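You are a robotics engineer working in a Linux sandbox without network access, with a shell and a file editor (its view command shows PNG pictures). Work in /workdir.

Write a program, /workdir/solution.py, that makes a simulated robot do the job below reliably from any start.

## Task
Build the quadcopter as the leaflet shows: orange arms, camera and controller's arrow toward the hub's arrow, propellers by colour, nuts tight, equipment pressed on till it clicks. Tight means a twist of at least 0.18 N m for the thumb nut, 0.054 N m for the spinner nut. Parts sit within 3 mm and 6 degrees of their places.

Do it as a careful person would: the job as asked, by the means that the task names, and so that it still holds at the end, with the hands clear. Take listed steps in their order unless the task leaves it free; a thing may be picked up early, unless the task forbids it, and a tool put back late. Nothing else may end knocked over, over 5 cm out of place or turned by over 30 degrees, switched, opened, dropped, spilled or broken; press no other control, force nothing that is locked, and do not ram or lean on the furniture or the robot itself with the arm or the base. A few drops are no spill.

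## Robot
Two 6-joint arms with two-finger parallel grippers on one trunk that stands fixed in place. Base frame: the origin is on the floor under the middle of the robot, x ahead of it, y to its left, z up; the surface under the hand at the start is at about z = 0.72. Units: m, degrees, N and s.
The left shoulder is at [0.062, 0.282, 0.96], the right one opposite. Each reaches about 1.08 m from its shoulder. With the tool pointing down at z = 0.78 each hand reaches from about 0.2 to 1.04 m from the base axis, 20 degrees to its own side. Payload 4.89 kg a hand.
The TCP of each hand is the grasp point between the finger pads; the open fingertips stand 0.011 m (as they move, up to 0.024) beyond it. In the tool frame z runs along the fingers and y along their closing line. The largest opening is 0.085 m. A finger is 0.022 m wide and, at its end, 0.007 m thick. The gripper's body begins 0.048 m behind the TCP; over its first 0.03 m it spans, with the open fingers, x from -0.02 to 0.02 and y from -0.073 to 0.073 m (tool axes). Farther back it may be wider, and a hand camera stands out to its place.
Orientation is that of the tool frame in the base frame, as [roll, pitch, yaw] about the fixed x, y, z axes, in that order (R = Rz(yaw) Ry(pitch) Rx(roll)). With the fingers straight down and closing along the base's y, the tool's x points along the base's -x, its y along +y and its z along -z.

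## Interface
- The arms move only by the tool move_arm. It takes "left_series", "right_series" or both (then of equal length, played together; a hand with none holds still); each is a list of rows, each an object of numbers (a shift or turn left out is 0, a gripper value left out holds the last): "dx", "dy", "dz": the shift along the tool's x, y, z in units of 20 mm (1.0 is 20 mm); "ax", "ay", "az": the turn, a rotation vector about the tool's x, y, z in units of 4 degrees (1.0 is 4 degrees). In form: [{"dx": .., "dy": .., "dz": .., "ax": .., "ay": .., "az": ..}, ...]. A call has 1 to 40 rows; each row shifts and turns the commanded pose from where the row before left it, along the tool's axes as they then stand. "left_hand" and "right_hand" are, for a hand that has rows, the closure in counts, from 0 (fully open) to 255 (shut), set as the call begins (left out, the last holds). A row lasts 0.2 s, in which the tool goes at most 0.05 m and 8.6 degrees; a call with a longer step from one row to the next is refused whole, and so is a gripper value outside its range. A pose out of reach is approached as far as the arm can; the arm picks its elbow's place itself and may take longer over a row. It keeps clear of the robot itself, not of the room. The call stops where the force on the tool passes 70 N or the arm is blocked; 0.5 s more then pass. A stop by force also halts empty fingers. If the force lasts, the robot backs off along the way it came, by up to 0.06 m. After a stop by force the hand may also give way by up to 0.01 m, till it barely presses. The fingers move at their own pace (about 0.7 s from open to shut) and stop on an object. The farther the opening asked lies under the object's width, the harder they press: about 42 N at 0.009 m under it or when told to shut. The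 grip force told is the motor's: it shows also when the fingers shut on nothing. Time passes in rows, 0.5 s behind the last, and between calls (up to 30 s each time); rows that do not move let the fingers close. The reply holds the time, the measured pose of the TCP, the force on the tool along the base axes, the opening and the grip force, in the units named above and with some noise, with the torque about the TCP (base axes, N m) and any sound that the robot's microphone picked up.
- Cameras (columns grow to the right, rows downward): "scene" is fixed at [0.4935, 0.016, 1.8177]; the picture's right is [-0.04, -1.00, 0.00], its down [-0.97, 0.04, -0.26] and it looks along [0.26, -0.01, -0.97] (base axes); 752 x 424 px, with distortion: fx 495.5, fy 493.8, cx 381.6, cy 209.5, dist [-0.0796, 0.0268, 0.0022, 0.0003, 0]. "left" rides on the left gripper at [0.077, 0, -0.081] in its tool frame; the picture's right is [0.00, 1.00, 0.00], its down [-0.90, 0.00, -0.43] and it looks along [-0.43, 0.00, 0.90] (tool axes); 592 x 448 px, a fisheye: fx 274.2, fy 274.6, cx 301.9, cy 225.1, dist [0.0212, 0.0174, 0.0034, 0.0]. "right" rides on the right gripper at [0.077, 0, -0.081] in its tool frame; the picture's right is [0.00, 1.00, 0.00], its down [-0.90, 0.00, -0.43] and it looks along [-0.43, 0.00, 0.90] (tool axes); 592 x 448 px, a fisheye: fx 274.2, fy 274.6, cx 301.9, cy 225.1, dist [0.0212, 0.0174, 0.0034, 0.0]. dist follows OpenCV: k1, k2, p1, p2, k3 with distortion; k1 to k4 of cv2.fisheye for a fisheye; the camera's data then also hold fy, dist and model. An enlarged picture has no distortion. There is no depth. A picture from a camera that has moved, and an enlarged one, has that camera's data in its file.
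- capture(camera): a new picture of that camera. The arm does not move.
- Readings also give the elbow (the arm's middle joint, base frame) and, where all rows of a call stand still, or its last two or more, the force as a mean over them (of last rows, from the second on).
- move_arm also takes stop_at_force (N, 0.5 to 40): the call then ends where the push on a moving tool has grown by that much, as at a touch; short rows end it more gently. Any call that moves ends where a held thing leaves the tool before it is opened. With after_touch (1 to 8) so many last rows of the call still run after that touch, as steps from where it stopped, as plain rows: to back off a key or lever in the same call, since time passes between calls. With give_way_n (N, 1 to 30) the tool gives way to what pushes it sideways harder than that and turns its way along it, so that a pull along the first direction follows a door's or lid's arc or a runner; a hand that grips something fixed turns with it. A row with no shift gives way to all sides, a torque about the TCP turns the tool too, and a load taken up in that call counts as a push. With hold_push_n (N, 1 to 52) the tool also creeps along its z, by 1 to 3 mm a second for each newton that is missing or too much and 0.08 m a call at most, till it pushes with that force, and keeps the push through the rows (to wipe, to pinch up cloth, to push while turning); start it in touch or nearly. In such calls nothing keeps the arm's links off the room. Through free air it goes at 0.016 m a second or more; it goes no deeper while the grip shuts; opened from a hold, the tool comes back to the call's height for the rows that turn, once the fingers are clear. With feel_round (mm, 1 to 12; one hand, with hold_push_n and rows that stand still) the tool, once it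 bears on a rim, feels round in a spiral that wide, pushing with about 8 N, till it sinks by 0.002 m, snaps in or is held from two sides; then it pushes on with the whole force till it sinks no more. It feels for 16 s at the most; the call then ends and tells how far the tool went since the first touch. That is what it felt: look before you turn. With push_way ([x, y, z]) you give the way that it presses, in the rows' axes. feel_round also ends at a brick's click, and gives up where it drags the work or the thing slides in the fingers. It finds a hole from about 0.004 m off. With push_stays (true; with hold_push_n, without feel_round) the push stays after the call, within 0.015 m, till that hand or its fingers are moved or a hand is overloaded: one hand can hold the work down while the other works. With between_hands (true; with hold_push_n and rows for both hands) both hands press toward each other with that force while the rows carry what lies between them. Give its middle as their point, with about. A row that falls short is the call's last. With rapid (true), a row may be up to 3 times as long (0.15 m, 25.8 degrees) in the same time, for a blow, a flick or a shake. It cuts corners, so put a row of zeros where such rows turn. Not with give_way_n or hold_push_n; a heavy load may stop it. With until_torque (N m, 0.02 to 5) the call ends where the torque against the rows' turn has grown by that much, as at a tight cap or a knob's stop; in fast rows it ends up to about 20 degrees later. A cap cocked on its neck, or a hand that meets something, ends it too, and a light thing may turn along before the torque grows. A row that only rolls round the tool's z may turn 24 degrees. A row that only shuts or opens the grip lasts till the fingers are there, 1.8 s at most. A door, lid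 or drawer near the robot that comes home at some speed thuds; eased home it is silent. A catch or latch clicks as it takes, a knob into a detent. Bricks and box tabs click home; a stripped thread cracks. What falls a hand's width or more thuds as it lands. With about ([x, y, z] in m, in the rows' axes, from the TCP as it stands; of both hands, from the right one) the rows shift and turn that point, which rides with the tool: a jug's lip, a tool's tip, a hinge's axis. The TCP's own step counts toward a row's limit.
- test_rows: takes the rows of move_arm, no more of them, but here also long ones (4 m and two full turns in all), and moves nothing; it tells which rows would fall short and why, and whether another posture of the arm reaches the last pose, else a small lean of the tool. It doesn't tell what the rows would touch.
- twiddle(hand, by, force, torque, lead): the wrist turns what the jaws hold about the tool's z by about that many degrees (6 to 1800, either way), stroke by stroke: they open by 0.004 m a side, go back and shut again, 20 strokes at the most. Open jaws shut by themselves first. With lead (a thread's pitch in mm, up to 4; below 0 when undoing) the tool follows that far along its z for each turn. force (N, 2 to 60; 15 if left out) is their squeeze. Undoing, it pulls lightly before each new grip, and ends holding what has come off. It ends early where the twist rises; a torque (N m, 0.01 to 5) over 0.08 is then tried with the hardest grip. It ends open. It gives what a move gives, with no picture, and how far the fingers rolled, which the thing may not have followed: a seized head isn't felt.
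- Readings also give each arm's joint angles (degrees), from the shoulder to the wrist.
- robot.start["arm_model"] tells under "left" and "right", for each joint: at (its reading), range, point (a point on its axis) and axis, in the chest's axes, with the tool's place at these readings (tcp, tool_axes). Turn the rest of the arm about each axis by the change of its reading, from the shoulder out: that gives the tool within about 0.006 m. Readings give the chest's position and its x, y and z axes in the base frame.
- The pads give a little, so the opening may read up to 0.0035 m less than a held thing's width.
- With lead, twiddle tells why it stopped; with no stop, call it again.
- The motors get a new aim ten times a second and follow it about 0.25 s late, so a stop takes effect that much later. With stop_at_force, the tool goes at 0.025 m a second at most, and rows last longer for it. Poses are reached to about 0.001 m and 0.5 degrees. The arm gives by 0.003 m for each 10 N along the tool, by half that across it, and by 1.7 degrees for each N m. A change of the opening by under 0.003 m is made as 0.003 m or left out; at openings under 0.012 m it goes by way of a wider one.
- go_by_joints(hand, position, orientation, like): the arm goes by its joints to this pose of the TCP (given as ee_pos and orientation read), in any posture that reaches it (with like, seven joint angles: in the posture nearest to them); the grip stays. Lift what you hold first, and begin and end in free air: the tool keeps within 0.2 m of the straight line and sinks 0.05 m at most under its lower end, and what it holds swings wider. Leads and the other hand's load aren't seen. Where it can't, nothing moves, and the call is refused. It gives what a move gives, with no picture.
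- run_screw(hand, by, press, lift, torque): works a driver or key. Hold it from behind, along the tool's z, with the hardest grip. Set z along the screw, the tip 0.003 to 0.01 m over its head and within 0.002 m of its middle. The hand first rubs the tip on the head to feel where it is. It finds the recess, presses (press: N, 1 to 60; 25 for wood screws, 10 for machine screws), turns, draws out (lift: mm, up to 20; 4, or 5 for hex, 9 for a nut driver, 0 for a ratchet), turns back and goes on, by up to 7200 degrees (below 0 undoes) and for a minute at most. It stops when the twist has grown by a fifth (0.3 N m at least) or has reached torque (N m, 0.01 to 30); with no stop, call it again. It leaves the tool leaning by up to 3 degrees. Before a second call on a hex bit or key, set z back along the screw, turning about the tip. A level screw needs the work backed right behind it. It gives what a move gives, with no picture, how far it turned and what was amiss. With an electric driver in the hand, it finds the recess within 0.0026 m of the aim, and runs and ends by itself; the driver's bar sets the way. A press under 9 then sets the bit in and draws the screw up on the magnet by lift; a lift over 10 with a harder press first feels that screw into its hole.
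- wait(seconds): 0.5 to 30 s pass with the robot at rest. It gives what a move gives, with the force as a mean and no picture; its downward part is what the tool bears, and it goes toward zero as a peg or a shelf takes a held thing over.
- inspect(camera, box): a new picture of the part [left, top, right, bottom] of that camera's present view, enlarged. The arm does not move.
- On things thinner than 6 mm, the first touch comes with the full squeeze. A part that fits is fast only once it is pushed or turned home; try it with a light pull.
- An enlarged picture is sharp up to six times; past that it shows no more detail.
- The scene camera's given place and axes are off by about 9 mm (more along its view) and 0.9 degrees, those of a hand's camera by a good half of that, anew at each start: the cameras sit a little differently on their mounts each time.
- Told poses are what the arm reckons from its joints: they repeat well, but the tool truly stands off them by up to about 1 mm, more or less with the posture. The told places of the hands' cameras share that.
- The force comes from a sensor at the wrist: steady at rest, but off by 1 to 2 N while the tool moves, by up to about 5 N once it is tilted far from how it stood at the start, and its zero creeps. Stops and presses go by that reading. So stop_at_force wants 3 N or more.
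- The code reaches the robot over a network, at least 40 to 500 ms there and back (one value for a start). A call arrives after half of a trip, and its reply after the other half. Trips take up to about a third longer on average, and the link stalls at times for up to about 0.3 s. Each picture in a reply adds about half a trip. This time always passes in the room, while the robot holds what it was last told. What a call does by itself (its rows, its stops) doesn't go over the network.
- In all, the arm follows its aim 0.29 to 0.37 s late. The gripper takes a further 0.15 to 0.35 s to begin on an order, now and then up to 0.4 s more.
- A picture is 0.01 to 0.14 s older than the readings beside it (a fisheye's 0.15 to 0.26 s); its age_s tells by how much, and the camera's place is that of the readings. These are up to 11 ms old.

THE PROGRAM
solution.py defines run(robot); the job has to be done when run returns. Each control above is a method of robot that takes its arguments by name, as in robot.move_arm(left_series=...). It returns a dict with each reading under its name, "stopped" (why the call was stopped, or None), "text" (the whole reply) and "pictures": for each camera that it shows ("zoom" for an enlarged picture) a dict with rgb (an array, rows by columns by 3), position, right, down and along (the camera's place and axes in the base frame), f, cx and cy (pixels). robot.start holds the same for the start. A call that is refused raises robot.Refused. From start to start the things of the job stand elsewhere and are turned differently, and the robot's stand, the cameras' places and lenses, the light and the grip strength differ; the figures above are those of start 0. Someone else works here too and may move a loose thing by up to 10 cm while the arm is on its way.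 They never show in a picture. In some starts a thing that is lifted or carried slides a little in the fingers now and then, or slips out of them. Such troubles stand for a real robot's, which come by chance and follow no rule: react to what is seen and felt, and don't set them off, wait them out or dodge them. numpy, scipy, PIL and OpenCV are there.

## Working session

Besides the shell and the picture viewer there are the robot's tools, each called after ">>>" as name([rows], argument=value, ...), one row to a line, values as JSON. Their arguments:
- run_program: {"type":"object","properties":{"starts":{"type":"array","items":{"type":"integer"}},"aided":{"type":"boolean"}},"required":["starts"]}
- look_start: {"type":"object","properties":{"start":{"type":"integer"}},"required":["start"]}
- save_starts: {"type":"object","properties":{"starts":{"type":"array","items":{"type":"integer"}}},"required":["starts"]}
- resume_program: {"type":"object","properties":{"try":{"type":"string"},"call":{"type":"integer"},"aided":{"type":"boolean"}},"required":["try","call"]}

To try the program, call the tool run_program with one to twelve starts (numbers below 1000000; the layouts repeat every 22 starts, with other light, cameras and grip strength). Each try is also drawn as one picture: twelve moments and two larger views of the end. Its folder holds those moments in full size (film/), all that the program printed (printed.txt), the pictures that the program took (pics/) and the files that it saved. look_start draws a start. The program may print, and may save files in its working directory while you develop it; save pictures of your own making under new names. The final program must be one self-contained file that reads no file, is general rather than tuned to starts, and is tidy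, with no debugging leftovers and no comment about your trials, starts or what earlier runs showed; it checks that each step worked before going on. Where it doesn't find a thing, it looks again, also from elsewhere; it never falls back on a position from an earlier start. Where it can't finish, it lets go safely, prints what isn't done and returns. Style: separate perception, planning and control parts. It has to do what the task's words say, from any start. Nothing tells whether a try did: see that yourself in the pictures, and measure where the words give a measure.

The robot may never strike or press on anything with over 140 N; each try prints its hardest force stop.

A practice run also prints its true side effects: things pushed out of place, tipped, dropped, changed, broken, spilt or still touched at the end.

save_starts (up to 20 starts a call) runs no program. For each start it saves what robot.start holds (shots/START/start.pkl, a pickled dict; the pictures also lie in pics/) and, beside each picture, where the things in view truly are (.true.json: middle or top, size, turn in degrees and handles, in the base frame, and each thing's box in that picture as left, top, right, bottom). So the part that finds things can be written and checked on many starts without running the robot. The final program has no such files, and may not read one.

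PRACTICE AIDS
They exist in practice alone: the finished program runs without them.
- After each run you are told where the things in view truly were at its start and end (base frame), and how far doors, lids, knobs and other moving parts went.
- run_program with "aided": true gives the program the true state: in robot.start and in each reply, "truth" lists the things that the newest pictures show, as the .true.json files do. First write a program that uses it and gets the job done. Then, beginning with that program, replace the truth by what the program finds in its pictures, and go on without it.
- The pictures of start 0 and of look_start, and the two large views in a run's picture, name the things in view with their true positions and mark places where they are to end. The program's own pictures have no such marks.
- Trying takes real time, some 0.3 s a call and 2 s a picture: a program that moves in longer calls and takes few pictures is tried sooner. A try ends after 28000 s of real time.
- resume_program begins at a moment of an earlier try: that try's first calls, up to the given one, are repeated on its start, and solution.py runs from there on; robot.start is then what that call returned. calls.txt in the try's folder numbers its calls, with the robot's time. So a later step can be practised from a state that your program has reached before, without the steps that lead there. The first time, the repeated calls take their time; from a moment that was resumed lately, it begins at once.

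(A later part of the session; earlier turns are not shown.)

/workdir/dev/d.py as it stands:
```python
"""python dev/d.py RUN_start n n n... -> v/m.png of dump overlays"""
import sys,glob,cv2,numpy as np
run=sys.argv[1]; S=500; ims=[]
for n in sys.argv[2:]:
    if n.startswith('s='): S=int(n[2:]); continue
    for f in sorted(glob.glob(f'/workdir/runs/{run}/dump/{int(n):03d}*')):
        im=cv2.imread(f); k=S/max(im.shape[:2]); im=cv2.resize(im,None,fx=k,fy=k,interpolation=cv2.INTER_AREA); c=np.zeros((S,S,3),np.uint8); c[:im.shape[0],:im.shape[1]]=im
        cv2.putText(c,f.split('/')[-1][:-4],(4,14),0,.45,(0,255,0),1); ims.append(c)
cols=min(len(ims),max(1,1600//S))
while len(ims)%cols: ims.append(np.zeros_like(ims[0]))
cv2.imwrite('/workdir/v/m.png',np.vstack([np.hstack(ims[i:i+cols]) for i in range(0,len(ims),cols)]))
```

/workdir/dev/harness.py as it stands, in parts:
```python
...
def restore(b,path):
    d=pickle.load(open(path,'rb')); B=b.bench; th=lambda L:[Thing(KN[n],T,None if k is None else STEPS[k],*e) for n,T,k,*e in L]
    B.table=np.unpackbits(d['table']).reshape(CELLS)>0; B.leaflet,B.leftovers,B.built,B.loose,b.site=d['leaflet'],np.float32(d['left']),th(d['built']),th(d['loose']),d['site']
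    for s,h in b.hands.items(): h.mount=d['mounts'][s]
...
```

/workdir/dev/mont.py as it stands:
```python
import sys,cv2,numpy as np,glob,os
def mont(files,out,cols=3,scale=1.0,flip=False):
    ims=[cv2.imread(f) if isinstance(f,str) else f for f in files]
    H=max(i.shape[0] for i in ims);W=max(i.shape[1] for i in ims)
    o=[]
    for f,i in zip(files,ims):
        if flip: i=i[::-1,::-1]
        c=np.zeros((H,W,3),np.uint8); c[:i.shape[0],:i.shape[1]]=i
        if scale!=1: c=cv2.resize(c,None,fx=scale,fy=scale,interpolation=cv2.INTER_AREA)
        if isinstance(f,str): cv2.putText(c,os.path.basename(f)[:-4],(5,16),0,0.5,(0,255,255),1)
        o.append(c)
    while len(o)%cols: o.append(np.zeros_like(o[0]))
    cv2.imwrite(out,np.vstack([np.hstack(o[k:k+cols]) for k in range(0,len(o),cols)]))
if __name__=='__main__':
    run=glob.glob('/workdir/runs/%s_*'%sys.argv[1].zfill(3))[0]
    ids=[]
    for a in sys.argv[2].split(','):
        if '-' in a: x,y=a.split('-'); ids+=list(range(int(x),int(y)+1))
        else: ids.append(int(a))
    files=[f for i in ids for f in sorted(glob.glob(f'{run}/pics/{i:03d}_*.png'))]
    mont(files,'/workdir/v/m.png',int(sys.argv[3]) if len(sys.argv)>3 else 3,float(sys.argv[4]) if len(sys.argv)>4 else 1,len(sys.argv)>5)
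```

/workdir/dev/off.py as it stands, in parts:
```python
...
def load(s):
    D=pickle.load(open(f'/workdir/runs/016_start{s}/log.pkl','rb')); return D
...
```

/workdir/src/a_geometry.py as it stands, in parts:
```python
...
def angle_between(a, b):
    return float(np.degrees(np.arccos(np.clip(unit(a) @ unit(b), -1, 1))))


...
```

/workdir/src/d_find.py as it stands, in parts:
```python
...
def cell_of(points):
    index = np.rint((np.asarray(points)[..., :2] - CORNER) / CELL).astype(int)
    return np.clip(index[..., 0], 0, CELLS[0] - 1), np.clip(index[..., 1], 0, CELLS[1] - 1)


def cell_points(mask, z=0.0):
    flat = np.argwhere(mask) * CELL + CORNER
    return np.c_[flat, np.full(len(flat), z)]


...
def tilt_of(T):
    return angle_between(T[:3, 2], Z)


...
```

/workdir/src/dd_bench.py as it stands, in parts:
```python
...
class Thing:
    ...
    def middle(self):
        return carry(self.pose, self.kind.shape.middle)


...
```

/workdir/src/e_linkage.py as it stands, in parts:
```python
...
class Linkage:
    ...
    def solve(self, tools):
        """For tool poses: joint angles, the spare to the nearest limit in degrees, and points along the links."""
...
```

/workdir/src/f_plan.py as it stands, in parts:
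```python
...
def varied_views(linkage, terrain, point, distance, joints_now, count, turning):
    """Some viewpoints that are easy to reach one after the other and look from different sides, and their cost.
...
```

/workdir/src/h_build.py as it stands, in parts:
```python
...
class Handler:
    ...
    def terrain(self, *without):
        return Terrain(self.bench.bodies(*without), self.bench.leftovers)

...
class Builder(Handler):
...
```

```bash
cd /workdir; sed -n 156,206p runs/023_start29/log.txt | cut -c1-220; echo; grep -n "" runs/023_start32/log.txt | sed -n 108,140p | cut -c1-220; ls runs/023_start29/ runs/023_start29/film runs/023_start29/pics | head -40
```

```text
 354 1204 DROP camera r 101 z 54
 355 1206 SETBACK dropped True
 355 1206 STEP 7 camera cpu 127
 381 1256    follow build #87 q0.54 [-1.3 -1.3 -0.3] [-0.0 -0.0 1.3] 
 381 1256    follow build #88 q0.54 [-0.1 -0.0 -0.2] [-0.0 -0.0 0.1] 
 381 1256    stock True missing [] cpu8
 385 1274    identify camera #90 q0.55 at [562.4 -55.7 720.0] moved [0.4 1.6 0.0] tr [0.5 -0.1 -0.1] y-0 t0/0 cpu13
 385 1274   TAKE camera left [-1.6 0.0 4.4] lean 15/15 skew 0 open 38 to [647.3 54.6 720.0] t0
 388 1298    reach_for camera #91 q0.75 [-1.1 -0.1 -0.0] [-0.0 0.0 0.3] tr [-0.6 -0.3 -0.1] y-0 t0/0
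 391 1306    shut 22.0 F [0.0 0.4 1.5]
 392 1306    sight_grip camera #92 q0.64 [0.3 -0.1 0.2] [-0.3 -0.1 0.8] tr [-0.5 0.7 -0.1] y1 t0/0
 395 1312    held #93 q0.62 [-0.3 0.0 0.1] [-0.0 -0.2 0.1] tr [0.4 -0.7 -0.1] y-0 t0/0 
 398 1319    lower from [-0.0 0.0 9.8] to [0.1 -0.3 -0.1] touch F [0.2 0.6 2.0]
 404 1334    identify camera #94 q0.49 at [647.0 54.8 720.0] moved [-0.4 0.1 0.0] tr [-0.4 0.1 -0.1] y-0 t0/0 cpu12
 404 1334   TAKE camera left [0.0 0.0 6.0] lean 0/0 skew 0 open 38 to [501.4 -134.2 753.3] t0
 406 1352    reach_for camera #95 q0.71 [0.1 -0.1 0.0] [-0.0 0.0 0.1] tr [-0.2 0.1 -0.1] y-0 t0/0
 409 1360    shut 22.0 F [0.1 0.6 1.2]
 410 1360    sight_grip camera #96 q0.62 [0.3 -0.1 0.3] [0.2 0.0 0.7] tr [-0.1 -0.0 0.2] y-0 t0/0
 413 1367    held #97 q0.68 [-0.0 -0.0 0.1] [-0.0 -0.0 0.1] tr [0.1 0.4 -0.1] y-0 t0/0 
 413 1367    sight_anchors topdeck #98 q0.66 [0.0 1.4 -0.3] [0.0 0.0 -1.2] tr [-0.2 -0.6 -0.2] y0 t0/0
 415 1371    held #99 q0.63 [-0.1 0.0 0.1] [-0.0 -0.1 0.0] tr [0.2 0.3 -0.1] y0 t0/0 
 415 1371    sight_anchors topdeck #100 q0.53 [0.1 0.2 0.2] [-0.0 -0.0 -0.0] tr [-0.1 -0.3 -0.0] y0 t0/0
 417 1376    lower from [0.3 0.2 6.3] to [0.5 0.0 0.9] touch F [0.5 0.5 2.2]
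 425 1390     move_arm ['heard: snap']
 426 1391    press 26 True sank 1.1 F [0.1 1.3 1.1]
 430 1399    sight_anchors topdeck #101 q0.64 [0.3 -0.4 -0.3] [0.0 0.0 0.2] tr [-0.8 0.3 -0.3] y0 t0/0
 430 1399    sits camera #102 q0.67 [-0.0 0.1 0.1] [0.0 0.0 -0.1] tr [0.1 0.7 -0.2] y0 t0/0
 430 1399 DONE 7 h0 a-2 a-2 a0 a2 d0
 430 1399 STEP 8 battery cpu 164
 434 1414    STOPPED move_arm stopped in row 13 (right hand): the arm was blocked (forearm on something outside); the commanded pose is now the measured one
 434 1414 SETBACK the right hand did not get where it should True
 434 1414 STEP 8 battery cpu 164
 436 1418    STOPPED move_arm stopped in row 3 (right hand): the arm was blocked (forearm on something outside); the commanded pose is now the measured one
 459 1463    follow build #103 q0.54 [0.3 -1.3 -0.0] [-0.0 -0.0 0.8] 
 459 1463    follow build #104 q0.54 [-0.1 -0.1 0.0] [-0.0 -0.0 0.1] 
 459 1463    stock True missing [] cpu8
 463 1482    STOPPED move_arm stopped in row 2 (right hand): the arm was blocked (forearm on something outside); the commanded pose is now the measured one
 463 1482 SETBACK the right hand did not get where it should True
 463 1482 STEP 8 battery cpu 172
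 465 1485    STOPPED move_arm stopped in row 3 (right hand): the arm was blocked (forearm on something outside); the commanded pose is now the measured one
 488 1530    follow build #106 q0.53 [-0.2 0.0 0.1] [-0.0 -0.0 0.1] 
 488 1530    follow build #107 q0.53 [-0.2 -0.2 0.1] [-0.0 -0.0 0.2] 
 488 1530    stock True missing [] cpu8
 492 1546    identify spinner nut #109 q0.57 at [809.7 -436.6 729.0] moved [-1.2 3.3 0.0] tr - cpu1
 496 1556    identify battery #110 q0.41 at [852.0 -483.9 720.0] moved [-0.1 1.3 -0.0] tr [1.0 -0.9 0.0] y0 t0/0 cpu3
 496 1556   TAKE battery right [0.0 0.0 6.0] lean 0/0 skew 0 open 46 to [432.3 -20.4 752.8] t0
 498 1565    reach_for battery #111 q0.62 [0.2 -0.1 0.0] [-0.0 0.0 -0.1] tr [1.2 -1.0 0.0] y0 t0/0
 501 1573    shut 30.0 F [-0.2 -0.9 0.9]
 502 1573    sight_grip battery #112 q0.73 [-0.4 0.2 0.7] [-0.2 -0.3 -0.1] tr [0.9 -0.8 0.8] y0 t0/0
 504 1583 DROP battery r 24 z 81
 505 1586 SETBACK dropped True

108: 239  556    reach_for thumbnut #64 q0.52 [0.0 -0.2 -0.0] [-0.0 0.0 2.8] tr [-0.6 -0.3 0.4] y0 t0/0
109: 242  563    shut 25.6 F [-0.9 0.7 0.7]
110: 243  563    sight_grip thumbnut #65 q0.45 [0.0 0.0 -0.6] [0.1 -0.2 -3.9] tr [-0.6 0.3 -0.9] y0 t0/0
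111: 246  571    held #66 q0.53 [-0.1 -0.0 0.1] [0.0 -0.2 0.0] tr [-0.2 0.4 -0.2] y0 t0/1 
112: 246  571    sight_anchors topdeck #67 q0.60 [-1.1 0.6 -1.1] [-0.0 0.0 -0.0] tr [-1.2 -0.3 -0.3] y0 t0/0
113: 248  574    held #68 q0.49 [-0.2 -0.0 0.2] [-0.0 -0.5 -9.9] tr [0.2 0.7 -0.9] y0 t1/0 
114: 248  574    sight_anchors topdeck #69 q0.56 [0.5 0.3 -0.5] [-0.0 0.0 -0.0] tr [-0.7 0.0 -0.8] y0 t0/0
115: 250  578    lower from [-0.4 0.0 16.6] to [-0.5 -0.3 6.4] touch F [-0.1 1.2 1.4]
116: 251  632    twiddle 2 720 [0.0 0.3 -2.0] F [-0.2 0.6 0.3] open 38.0
117: 252  633    steady ('[-90.9 0.0 13.9]', 'lean 45', 'roll -30') cpu0.5
118: 255  643    sight_anchors topdeck #70 q0.55 [0.5 -0.4 1.4] [0.0 0.0 -1.3] tr [-0.2 -0.4 0.6] y-0 t0/0
119: 258  649    shut 48.1 F [-2.3 0.0 0.3]
120: 260  696    twiddle 2 720 [0.8 1.0 -2.2] F [-1.4 0.9 1.2] open 38.9
121: 261  698 SETBACK the right hand did not get where it should False
122: 264  709 STEP 6 thumb nut cpu 95
123: 289  748    follow build #71 q0.54 [-1.4 -1.7 -0.3] [0.0 0.0 0.7] 
124: 289  748    follow build #72 q0.54 [-0.0 0.0 -0.1] [0.0 0.0 0.1] 
125: 289  748    stock True missing [] cpu7
126: 293  763    sight_anchors topdeck #74 q0.65 [1.9 1.1 0.4] [-0.1 -0.0 -0.4] tr [-0.1 -1.0 0.6] y-0 t0/0
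127: 293  763    sits thumbnut #75 q0.68 [-0.4 0.5 0.2] [-0.0 -0.1 0.1] tr [-0.2 -0.5 1.0] y0 t0/0
128: 296  773    reach_for thumbnut #76 q0.48 [-1.1 -0.0 -0.0] [-0.0 0.0 2.8] tr [-1.4 -0.6 1.0] y0 t0/0
129: 298  778    steady ('[-90.9 0.0 13.9]', 'lean 45', 'roll -30') cpu0.4
130: 301  787    sight_anchors topdeck #77 q0.57 [0.3 0.6 0.3] [-0.0 0.0 -0.0] tr [0.2 -0.4 0.9] y-0 t0/0
131: 304  794    shut 48.1 F [-2.4 -0.6 0.4]
132: 306  840    twiddle 2 720 [-0.6 -1.5 -1.2] F [-0.8 0.3 0.3] open 38.4
133: 308  860    STOPPED twiddle the twist at the wrist rose to the torque asked for
134: 308  860    twiddle 2 26 [0.8 -1.0 0.5] F [0.2 0.9 0.1] open 38.0
135: 315  878    sight_anchors topdeck #78 q0.62 [-0.7 -0.9 -1.4] [-0.0 0.0 0.1] tr [-0.8 -0.4 -0.5] y0 t0/0
136: 315  878    sits thumbnut #79 q0.61 [-0.6 0.6 -0.2] [0.0 0.0 -3.2] tr [0.1 0.3 -0.2] y0 t0/0
137: 315  878 DONE 6 h2 a-1 a-1 a0 a-1 d4
138: 315  878 STEP 7 camera cpu 105
139: 319  888    identify camera #80 q0.57 at [887.2 -270.6 720.0] moved [2.3 0.7 0.0] tr [-0.3 0.3 -0.1] y0 t0/0 cpu13
140: 319  888   TAKE camera right [0.0 0.0 6.0] lean 0/0 skew 0 open 38 to [515.7 -102.1 752.7] t0
runs/023_start29/:
calls.txt
dump
film
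film.png
keep
log.txt
pics
printed.txt
solution.py

runs/023_start29/film:
00_0s.png
01_59s.png
02_176s.png
03_295s.png
04_458s.png
05_727s.png
06_1234s.png
07_1523s.png
08_1878s.png
09_2313s.png
10_3040s.png
11_3819s.png

runs/023_start29/pics:
000_left.json
000_left.png
000_right.json
000_right.png
000_scene.json
000_scene.png
005_left.json
005_left.png
008_left.json
008_left.png
010_left.json
010_left.png
013_left.json
013_left.png
```

View /workdir/runs/023_start29/film.png

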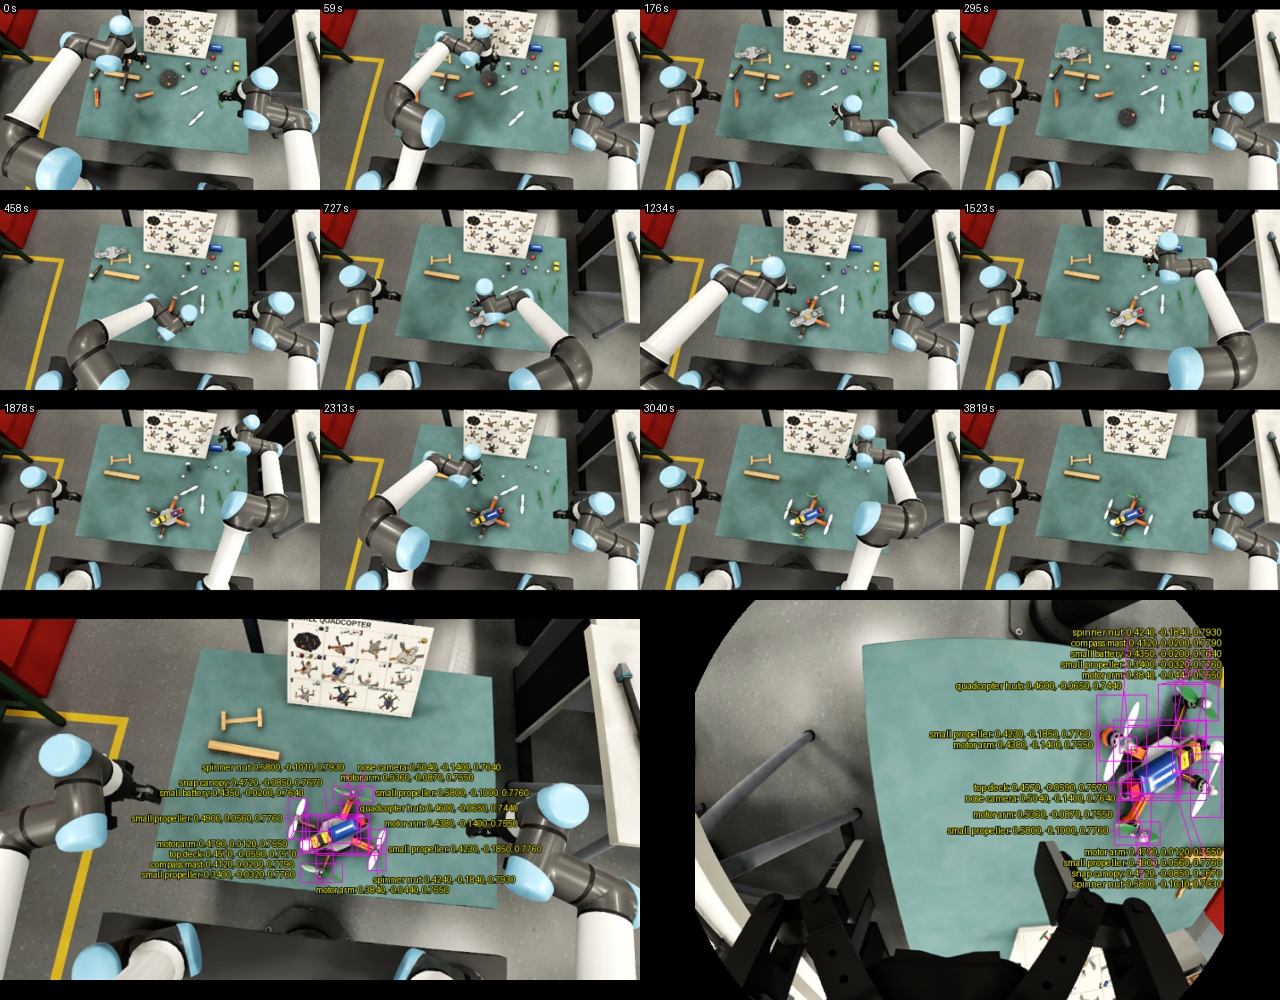

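```bash
cd /workdir; ls runs/023_start29/pics | awk -F_ '$1+0>425 && $1+0<500' | grep png | tr '\n' ' '; cat runs/023_start29/printed.txt | head -30; cat dev/p2.py | head -40; cat dev/core.py
```

```text
426_right.png 428_right.png 430_right.png 433_zoom.png 435_zoom.png 438_zoom.png 443_zoom.png 446_zoom.png 453_zoom.png 455_zoom.png 457_zoom.png 461_zoom.png 464_zoom.png 467_zoom.png 482_zoom.png 485_zoom.png 491_left.png 493_left.png 495_left.png 497_left.png 499_left.png Step 2: dropped.
Step 4: dropped.
Step 5: dropped.
Step 5: the right hand did not get where it should.
Step 5: the right hand did not get where it should.
Step 5: dropped.
Step 6: dropped.
Step 8: dropped.
from t4 import *
def setup(st):
    D=load(st); r=Fake(D['start']); b=r.b=Mock(r); b.r=r; b.n=0; f=F[st]; b.lost=False; B=b.bench
    for h in b.hands.values(): b.park(h)
    B.table,B.leaflet,B.leftovers=f['table'],f['leaflet'],f['left'].copy(); B.loose=[Thing(KN[n],T) for n,T in f['things']]
    return b
if __name__=='__main__':
  for st,dz in ((12,0.002),(18,0)):
    b=setup(st); B=b.bench; deck=[t for t in B.loose if t.kind is DECK][0]; B.learn(deck,shift(0,0,dz)@deck.pose,False)
    B.loose=[t for t in B.loose if t.kind not in (HUB,ORANGE_ARM,BLACK_ARM)]
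    terrain=b.terrain(deck); L=b.linkages['left']
    for seating in (True,False):
        poses,widths,costs=grips_for(deck,seating); tools=deck.pose@poses
        ot=over_table(tools,widths); sp=[terrain.postures(L,s)[1] for s in (tools,shift(0,0,LIFT)@tools,backed(tools,LOOK_BACK))]
        raw=L.solve(tools)[1]
        ok=ot&(np.min(sp,0)>0); print(st,seating,len(poses),'table',ot.sum(),'raw',(raw>0).sum(),'reach',[int((s>0).sum()) for s in sp],'all',ok.sum())
        for o in (16,8):
            room=np.array([terrain.room(np.array([t,backed(t,.03)]),.048+o*MM,.048).min() for t in tools[ok]]); strad=np.array([straddles(DECK.shape,g,.048,.048+o*MM) for g in poses[ok]],bool)
            print('   open',o,'room ok',(room>0).sum(),'max',room.max() if len(room) else None,'strad',((room>0)&strad).sum())
    im=np.uint8(np.clip(terrain.height/0.03,0,1)*255); im=np.dstack([im,im,np.uint8(footprint(*deck.body))*120+im//2]); c=cell_of(deck.middle)
    cv2.imwrite(f'/tmp/t{st}.png',cv2.resize(im[c[0]-100:c[0]+100,c[1]-100:c[1]+100][::-1,::-1],None,fx=3,fy=3,interpolation=0))
  cv2.imwrite('/workdir/v/m.png',np.hstack([cv2.imread(f'/tmp/t{s}.png') for s in (12,18)]))
import glob,os,pickle,sys,json,time
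for _f in sorted(glob.glob('/workdir/src/*.py')):
    exec(compile(open(_f).read(),_f,'exec'))
sys.path.insert(0,'/workdir/dev')
from mont import mont
np.set_printoptions(suppress=True,precision=3,linewidth=200)
def told(pic):
    R=np.stack([pic['right'],pic['down'],pic['along']],1); u,_,v=np.linalg.svd(R)
    return pose(u@v,pic['position'])
def draw(view,shape,T,others=(),im=None,col=(0,0,255),sp=3):
    im=view.rgb[:,:,::-1].copy() if im is None else im
    o=Outline(view,shape,T,others,sp)
    for u in o.pixels: 
        x,y=np.round(u).astype(int); im[y,x]=col
    return im
```

View /workdir/runs/023_start29/pics/000_scene.png

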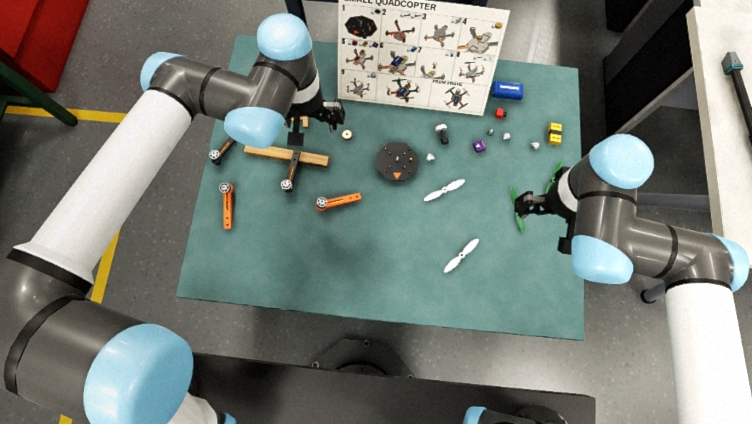

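```bash
cd /workdir/dev; cat > t10.py <<'E'
from harness import *
class R: 
    Refused=KeyError
r=R(); r.start=pickle.load(open('/workdir/runs/023_start29/keep/start.pkl','rb'))
b=Builder(r); restore(b,'/workdir/runs/023_start29/keep/state07.pkl')
h=b.hands['right']; terrain=b.terrain()
for t in b.bench.loose:
    if t.kind in (SPINNER,BATTERY) and t.middle[1]<-.4:
        print(t.kind.name,t.middle)
        p=t.middle; radius=t.kind.shape.radius+15*MM
        above = np.r_[p[:2], TABLE + terrain.near[cell_of(p)] + 2 * MM]
        tools,c=varied_views(h.linkage,terrain,above,.15+radius/2,h.linkage.solve(h.home)[0][0],2,0)
        for T in tools:
            q,s,l=h.linkage.solve(T); print(T[:3,3],T[:3,2],q); print(l[0])
print(h.linkage.solve(h.home)[2][0])
cells=cell_points(b.bench.table); print(cells.min(0),cells.max(0))
import json
for f in sorted(glob.glob('/workdir/runs/023_start29/pics/*.json')):
    n=int(os.path.basename(f).split('_')[0])
    if 480<n<600: d=json.load(open(f)); print(os.path.basename(f),d['position'],d['along'])
E
python3 t10.py
```

```text
battery [ 0.852 -0.485  0.731]
[ 0.855 -0.508  0.817] [-0.025  0.274 -0.961] [[-20.351  53.766  58.676 105.381  75.616  38.763]]
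[[ 0.384 -0.533  1.211]
 [ 0.554 -0.596  1.136]
 [ 0.724 -0.659  1.062]
 [ 0.768 -0.54   1.062]
 [ 0.861 -0.574  1.049]]
[ 0.856 -0.541  0.796] [-0.066  0.716 -0.695] [[-28.851  66.924  39.761  76.531  53.467  80.988]]
[[ 0.406 -0.603  1.127]
 [ 0.57  -0.693  1.07 ]
 [ 0.735 -0.784  1.014]
 [ 0.796 -0.673  1.014]
 [ 0.872 -0.714  0.964]]
spinner nut [ 0.812 -0.428  0.729]
[ 0.818 -0.452  0.803] [-0.045  0.272 -0.961] [[-17.161  49.061  69.95  111.718  75.73   41.931]]
[[ 0.369 -0.508  1.238]
 [ 0.533 -0.559  1.143]
 [ 0.696 -0.609  1.048]
 [ 0.734 -0.488  1.048]
 [ 0.829 -0.517  1.036]]
[ 0.825 -0.478  0.784] [-0.118  0.71  -0.695] [[-25.459  61.068  53.451  83.913  53.827  -5.67 ]]
[[ 0.399 -0.574  1.166]
 [ 0.56  -0.65   1.084]
 [ 0.721 -0.727  1.003]
 [ 0.775 -0.612  1.003]
 [ 0.853 -0.649  0.952]]
[[-0.035 -0.378  1.372]
 [ 0.139 -0.442  1.307]
 [ 0.312 -0.505  1.242]
 [ 0.356 -0.386  1.242]
 [ 0.45  -0.42   1.242]]
[ 0.296 -0.56   0.   ] [1.078 0.476 0.   ]
482_zoom.json [0.4637, -0.0666, 0.9342] [0.2114, -0.3771, -0.9017]
485_zoom.json [0.8184, -0.4664, 0.913] [0.1912, -0.1123, -0.9751]
491_left.json [0.4044, 0.3691, 1.0614] [0.4308, -0.0005, -0.9025]
493_left.json [0.6441, 0.3998, 1.0618] [0.4308, -0.0004, -0.9024]
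495_left.json [0.699, 0.3995, 1.0278] [0.7356, -0.0041, -0.6774]
497_left.json [0.654, 0.1391, 1.049] [0.5567, 0.0063, -0.8307]
499_left.json [0.4245, 0.1205, 1.0622] [0.4306, -0.0079, -0.9025]
503_right.json [0.4024, -0.3711, 1.0606] [0.4306, 0.0038, -0.9025]
505_right.json [0.6435, -0.3997, 1.0606] [0.4323, -0.0076, -0.9017]
507_right.json [0.6983, -0.4003, 1.027] [0.7355, 0.0007, -0.6775]
509_right.json [0.6521, -0.1405, 1.0487] [0.5553, -0.0002, -0.8316]
511_right.json [0.4237, -0.1209, 1.0619] [0.4288, -0.0038, -0.9034]
514_zoom.json [0.8183, -0.4669, 0.913] [0.189, -0.1108, -0.9757]
521_left.json [0.3841, 0.409, 1.0414] [0.43, -0.0003, -0.9029]
523_left.json [0.625, 0.4393, 1.0412] [0.4302, -0.0002, -0.9028]
525_left.json [0.6793, 0.4399, 1.0073] [0.7367, -0.002, -0.6762]
527_left.json [0.6343, 0.1794, 1.0302] [0.5517, -0.0007, -0.834]
529_left.json [0.4035, 0.1601, 1.0403] [0.4364, -0.0033, -0.8997]
532_right.json [0.3829, -0.4104, 1.0415] [0.4287, 0.0034, -0.9035]
534_right.json [0.6232, -0.4404, 1.0415] [0.4318, -0.0045, -0.902]
536_right.json [0.6787, -0.4415, 1.007] [0.7371, 0.0037, -0.6757]
539_right.json [0.6334, -0.1788, 1.0283] [0.5527, -0.0076, -0.8333]
541_right.json [0.4032, -0.1597, 1.0406] [0.4331, 0.0005, -0.9013]
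544_zoom.json [0.7846, -0.4115, 0.9003] [0.171, -0.1119, -0.9789]
546_zoom.json [0.7712, -0.5131, 0.8748] [0.2556, 0.5048, -0.8245]
548_zoom.json [0.823, -0.5141, 0.9128] [0.1642, 0.1663, -0.9723]
550_zoom.json [0.8526, -0.4112, 0.9013] [0.0015, -0.4325, -0.9016]
552_zoom.json [0.7754, -0.4788, 0.9002] [0.43, -0.0312, -0.9023]
556_zoom.json [0.7756, -0.4789, 0.8305] [0.4287, -0.031, -0.9029]
565_left.json [0.4248, 0.3292, 1.082] [0.4284, -0.0005, -0.9035]
568_left.json [0.6641, 0.3598, 1.0812] [0.431, -0.0029, -0.9023]
570_left.json [0.7195, 0.3595, 1.047] [0.7374, 0.0005, -0.6755]
572_left.json [0.6732, 0.0999, 1.0694] [0.5525, 0.0013, -0.8335]
574_left.json [0.4448, 0.0794, 1.0819] [0.4282, 0.0013, -0.9037]
577_right.json [0.4232, -0.3306, 1.0814] [0.4285, -0.0015, -0.9036]
579_right.json [0.6622, -0.3604, 1.0814] [0.4341, -0.0012, -0.9009]
581_right.json [0.7182, -0.3601, 1.0468] [0.7384, 0.0002, -0.6744]
583_right.json [0.6726, -0.1005, 1.07] [0.5513, -0.0017, -0.8344]
585_right.json [0.4425, -0.0811, 1.0805] [0.433, 0.0018, -0.9014]
588_zoom.json [0.4108, -0.004, 0.9525] [0.2091, -0.1342, -0.9686]
590_zoom.json [0.5232, -0.0242, 0.9403] [-0.4438, -0.0172, -0.896]
592_zoom.json [0.4471, -0.1026, 0.9401] [-0.0016, 0.4294, -0.9032]
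594_zoom.json [0.3803, 0.0594, 0.9216] [0.3596, -0.4732, -0.8042]
599_zoom.json [0.3819, 0.0432, 0.8531] [0.3704, -0.4691, -0.8017]
```

```bash
cd /workdir; python3 - <<'E'
import cv2,numpy as np
p='runs/023_start29/pics/'
ims=[cv2.imread(p+f) for f in ('532_right.png','534_right.png','536_right.png','000_right.png')]
cv2.imwrite('v/m.png',np.vstack([np.hstack(ims[:2]),np.hstack(ims[2:])]))
import glob
fs=sorted(glob.glob('shots/*/pics/000_scene.png'),key=lambda f:int(f.split('/')[1]))
print(len(fs),[f.split('/')[1] for f in fs])
fs=fs[:20]+sorted(glob.glob('runs/023_*/pics/000_scene.png'))
ims=[cv2.resize(cv2.imread(f),(376,212),interpolation=cv2.INTER_AREA) for f in fs]
while len(ims)%4: ims.append(ims[0]*0)
cv2.imwrite('v/n.png',np.vstack([np.hstack(ims[k:k+4]) for k in range(0,len(ims),4)]))
E
```

```text
20 ['0', '1', '2', '3', '4', '5', '6', '7', '8', '9', '10', '11', '12', '13', '14', '15', '16', '17', '18', '19']
```

View /workdir/v/m.png

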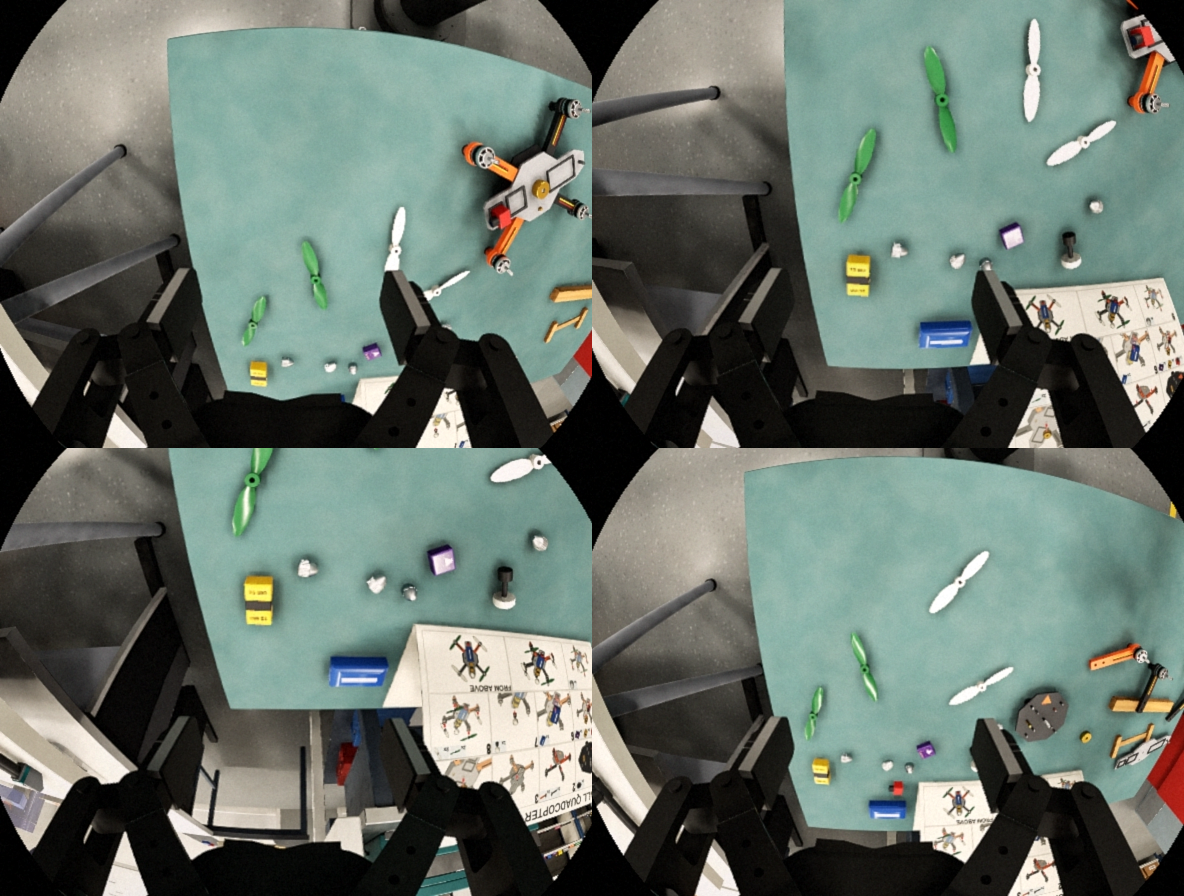

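View /workdir/v/n.png

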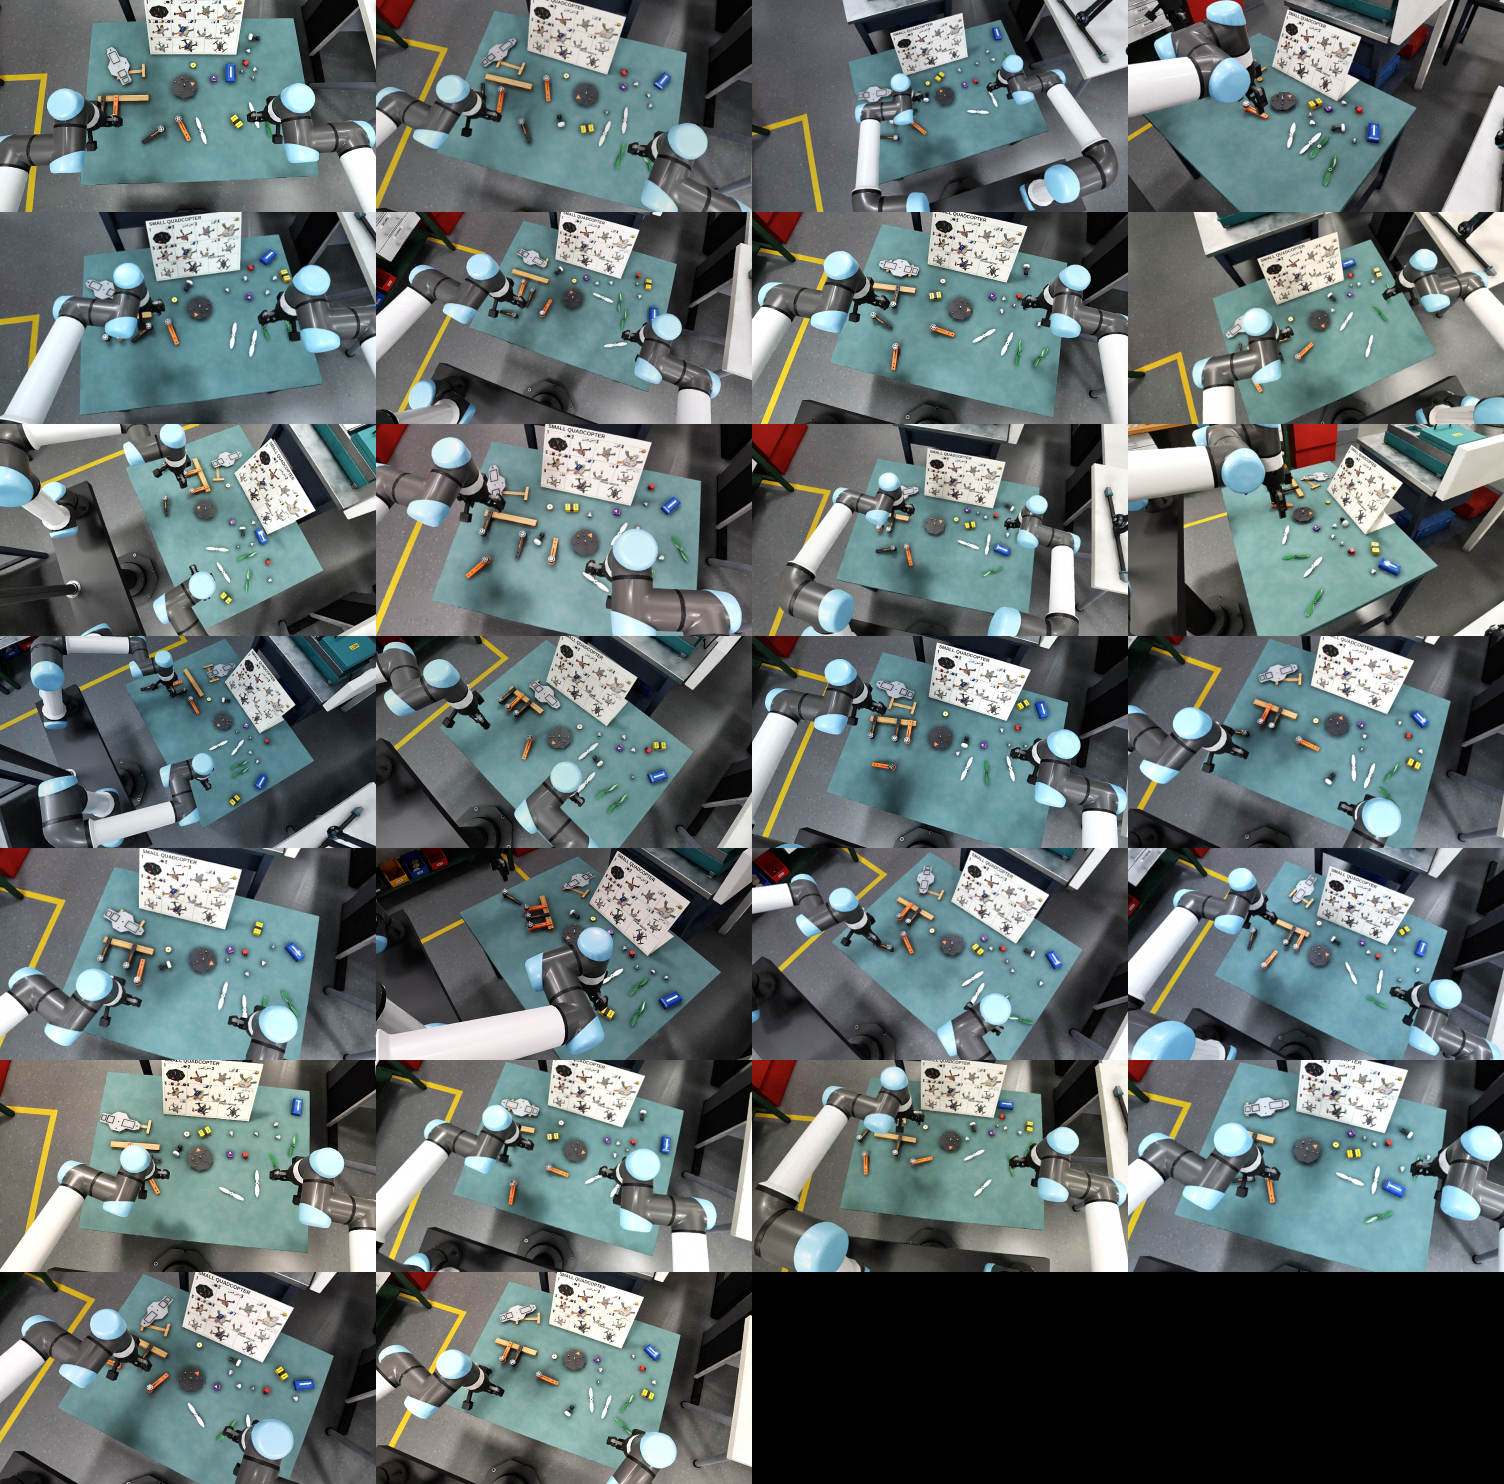

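```bash
cd /workdir; grep -l "something outside" runs/*/log.txt; grep -n "spinner\|SETBACK\|DROP" runs/023_start28/log.txt | tail -62 | head -48 | cut -c1-200; cd dev; python3 - <<'E'
from core import *
for k in {s.kind.name:s.kind for s in STEPS}.values():
    pts=k.shape.points-k.shape.centroid; H=ConvexHull(pts); pl=H.equations; d,h=pl[:,:3],-pl[:,3]
    st=((d*h[:,None])@d.T-h).max(1)<1e-5
    out={}
    for i in np.nonzero(st)[0]:
        out.setdefault((round(angle_between(d[i],-Z)/3)*3,round(h[i]*1000)),0)
    print(k.name,[round(tilt_of(r)) for r in k.rests],sorted(out))
E
```

```text
runs/023_start29/log.txt
386: 814 2476    identify spinner nut #223 q0.06 at [590.2 -148.7 720.0] moved [-5.8 -10.8 -0.0] tr - cpu2
387: 814 2476    locate spinner nut #224 q0.00 at [628.6 -97.7 744.8] tr - cpu2
388: 814 2476 SETBACK the spinner nut is not where it was seen True
389: 814 2476 STEP 18 spinner nut cpu 237
393: 843 2532    identify spinner nut #228 q0.06 at [599.0 -163.6 720.0] moved [-6.9 -13.2 -0.0] tr - cpu2
394: 843 2532    locate spinner nut #229 q0.00 at [639.5 -137.0 780.5] tr - cpu2
395: 843 2532 SETBACK the spinner nut is not where it was seen True
396: 843 2532 STEP 18 spinner nut cpu 246
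400: 872 2591    identify spinner nut #233 q0.48 at [758.5 -401.2 729.0] moved [-2.1 4.0 -1.9] tr - cpu2
401: 872 2591   TAKE spinner nut right [2.1 0.0 11.2] lean 30/60 skew 0 open 34 to [650.0 -180.0 720.0] t0
402: 874 2601    reach_for spinnernut #234 q0.47 [0.1 -0.1 0.0] [-0.0 -0.0 0.1] tr -
404: 878 2609    sight_grip spinnernut #235 q0.56 [0.2 0.0 0.0] [-0.1 -0.1 0.3] tr -
407: 890 2638    identify spinner nut #237 q0.41 at [650.5 -180.7 720.0] moved [0.5 -0.7 0.0] tr - cpu2
408: 890 2638   TAKE spinner nut right [0.0 0.0 2.0] lean 0/0 skew 0 open 34 to [510.2 -50.3 782.4] t0
409: 892 2644    reach_for spinnernut #238 q0.57 [-0.1 0.1 -0.0] [-0.0 -0.0 3.1] tr -
411: 896 2651    sight_grip spinnernut #239 q0.48 [-0.0 0.2 -0.1] [-0.2 0.1 -4.0] tr -
419: 907 2671 SETBACK the spinner nut sits badly in the fingers False
420: 907 2671 STEP 18 spinner nut cpu 262
423: 920 2706    identify spinner nut #247 q0.23 at [704.2 -272.9 729.0] moved [14.4 1.9 -1.9] tr - cpu1
424: 920 2706    locate spinner nut #248 q0.48 at [696.2 -276.5 728.1] tr - cpu2
425: 920 2706    identify spinner nut #249 q0.40 at [695.6 -277.0 729.0] moved [-0.4 -0.5 -0.0] tr - cpu1
426: 920 2706   TAKE spinner nut right [2.1 0.0 11.2] lean 30/60 skew 0 open 34 to [650.0 -180.0 720.0] t0
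427: 922 2724    reach_for spinnernut #250 q0.35 [-0.3 -0.5 0.0] [0.0 -0.0 1.4] tr -
429: 926 2731    sight_grip spinnernut #251 q0.39 [-0.1 -0.7 -0.1] [0.6 -0.3 -0.4] tr -
432: 938 2762    identify spinner nut #253 q0.43 at [649.9 -180.3 720.0] moved [-0.1 -0.3 0.0] tr - cpu1
433: 938 2762   TAKE spinner nut right [0.0 0.0 2.0] lean 0/0 skew 0 open 34 to [511.3 -49.1 782.6] t0
434: 940 2768    reach_for spinnernut #254 q0.58 [0.2 0.0 -0.0] [-0.0 -0.0 3.0] tr -
436: 944 2775    sight_grip spinnernut #255 q0.42 [-0.0 0.1 -0.2] [0.1 -0.1 -4.1] tr -
444: 955 2795 SETBACK the spinner nut sits badly in the fingers False
445: 955 2795 STEP 18 spinner nut cpu 274
448: 969 2836    identify spinner nut #263 q0.19 at [617.9 264.0 720.0] moved [7.9 14.0 0.0] tr - cpu2
449: 969 2836    locate spinner nut #264 q0.22 at [616.4 265.0 721.6] tr - cpu2
450: 969 2836    identify spinner nut #265 q0.24 at [619.9 266.9 720.0] moved [1.7 1.9 -1.4] tr - cpu1
451: 969 2836   TAKE spinner nut left [0.0 0.0 2.0] lean 0/0 skew 0 open 34 to [510.3 -50.6 782.8] t0
452: 971 2847    reach_for spinnernut #266 q0.14 [-2.7 -0.8 -0.0] [0.0 0.0 -3.0] tr -
453: 971 2847 SETBACK the spinner nut is not where it was seen False
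454: 971 2847 STEP 18 spinner nut cpu 280
455: 975 2856    identify spinner nut #267 q0.21 at [614.9 261.9 729.0] moved [2.4 3.1 -1.9] tr - cpu1
456: 975 2856    locate spinner nut #268 q0.21 at [616.3 265.0 721.4] tr - cpu2
457: 975 2856    identify spinner nut #269 q0.21 at [614.8 262.0 729.0] moved [4.1 4.5 -3.0] tr - cpu1
458: 975 2856   TAKE spinner nut left [2.1 0.0 11.2] lean 30/60 skew 0 open 34 to [610.0 250.0 720.0] t0
459: 977 2876    reach_for spinnernut #270 q0.19 [-3.7 -3.1 -0.0] [0.0 -0.0 2.8] tr -
461: 981 2883    sight_grip spinnernut #271 q0.18 [3.0 3.0 -0.0] [-0.1 0.1 -0.3] tr -
464: 990 2904 SETBACK the left hand did not get where it should False
465: 990 2904 STEP 18 spinner nut cpu 291
466: 994 2913    identify spinner nut #273 q0.42 at [613.5 250.5 720.0] moved [3.5 0.5 0.0] tr - cpu2
467: 994 2913   TAKE spinner nut right [0.0 0.0 2.0] lean 0/0 skew 0 open 34 to [510.3 -50.6 782.8] t0
468: 997 2926    reach_for spinnernut #274 q0.55 [-0.5 -0.3 -0.0] [0.0 -0.0 -3.0] tr -
hub [0] [(0, 13), (153, 31), (153, 32), (180, 34)]
orange arm [11, 90, 90] [(12, 23), (18, 23), (90, 13), (90, 81), (159, 32)]
black arm [11, 90, 90] [(12, 23), (18, 23), (90, 13), (90, 81), (159, 32)]
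top deck [0] [(0, 2), (90, 48), (90, 100), (90, 110), (177, 9)]
thumb nut [0, 90, 180] [(0, 6), (90, 13), (180, 6)]
camera [0, 29, 45, 45, 45, 90, 90, 90, 90, 135, 135, 135, 180] [(0, 11), (30, 13), (45, 15), (90, 11), (90, 18), (135, 15), (180, 11)]
battery [0, 89, 180] [(0, 12), (90, 15), (90, 28), (180, 10)]
controller [0, 90, 90, 90, 90, 179] [(0, 7), (90, 14), (180, 8)]
canopy [0, 90, 137, 180] [(0, 13), (90, 22), (90, 43), (138, 20), (180, 15)]
mast [0, 83, 180] [(0, 32), (84, 14), (180, 20)]
green propeller [0, 71, 112, 180] [(0, 6), (54, 9), (72, 9), (90, 9), (90, 64), (111, 9), (180, 5)]
white propeller [0, 71, 112, 180] [(0, 6), (54, 9), (72, 9), (90, 9), (90, 64), (111, 9), (180, 5)]
spinner nut [0, 90, 180] [(0, 9), (90, 9), (108, 9), (180, 13)]
```

```bash
cd /workdir; python3 dev/d.py 023_start28 s=300 263 264 265 266 267 268 269 270 271 272; python3 -c "
import cv2; print(cv2.imread('v/m.png').shape)"
```

```text
(1200, 1500, 3)
```

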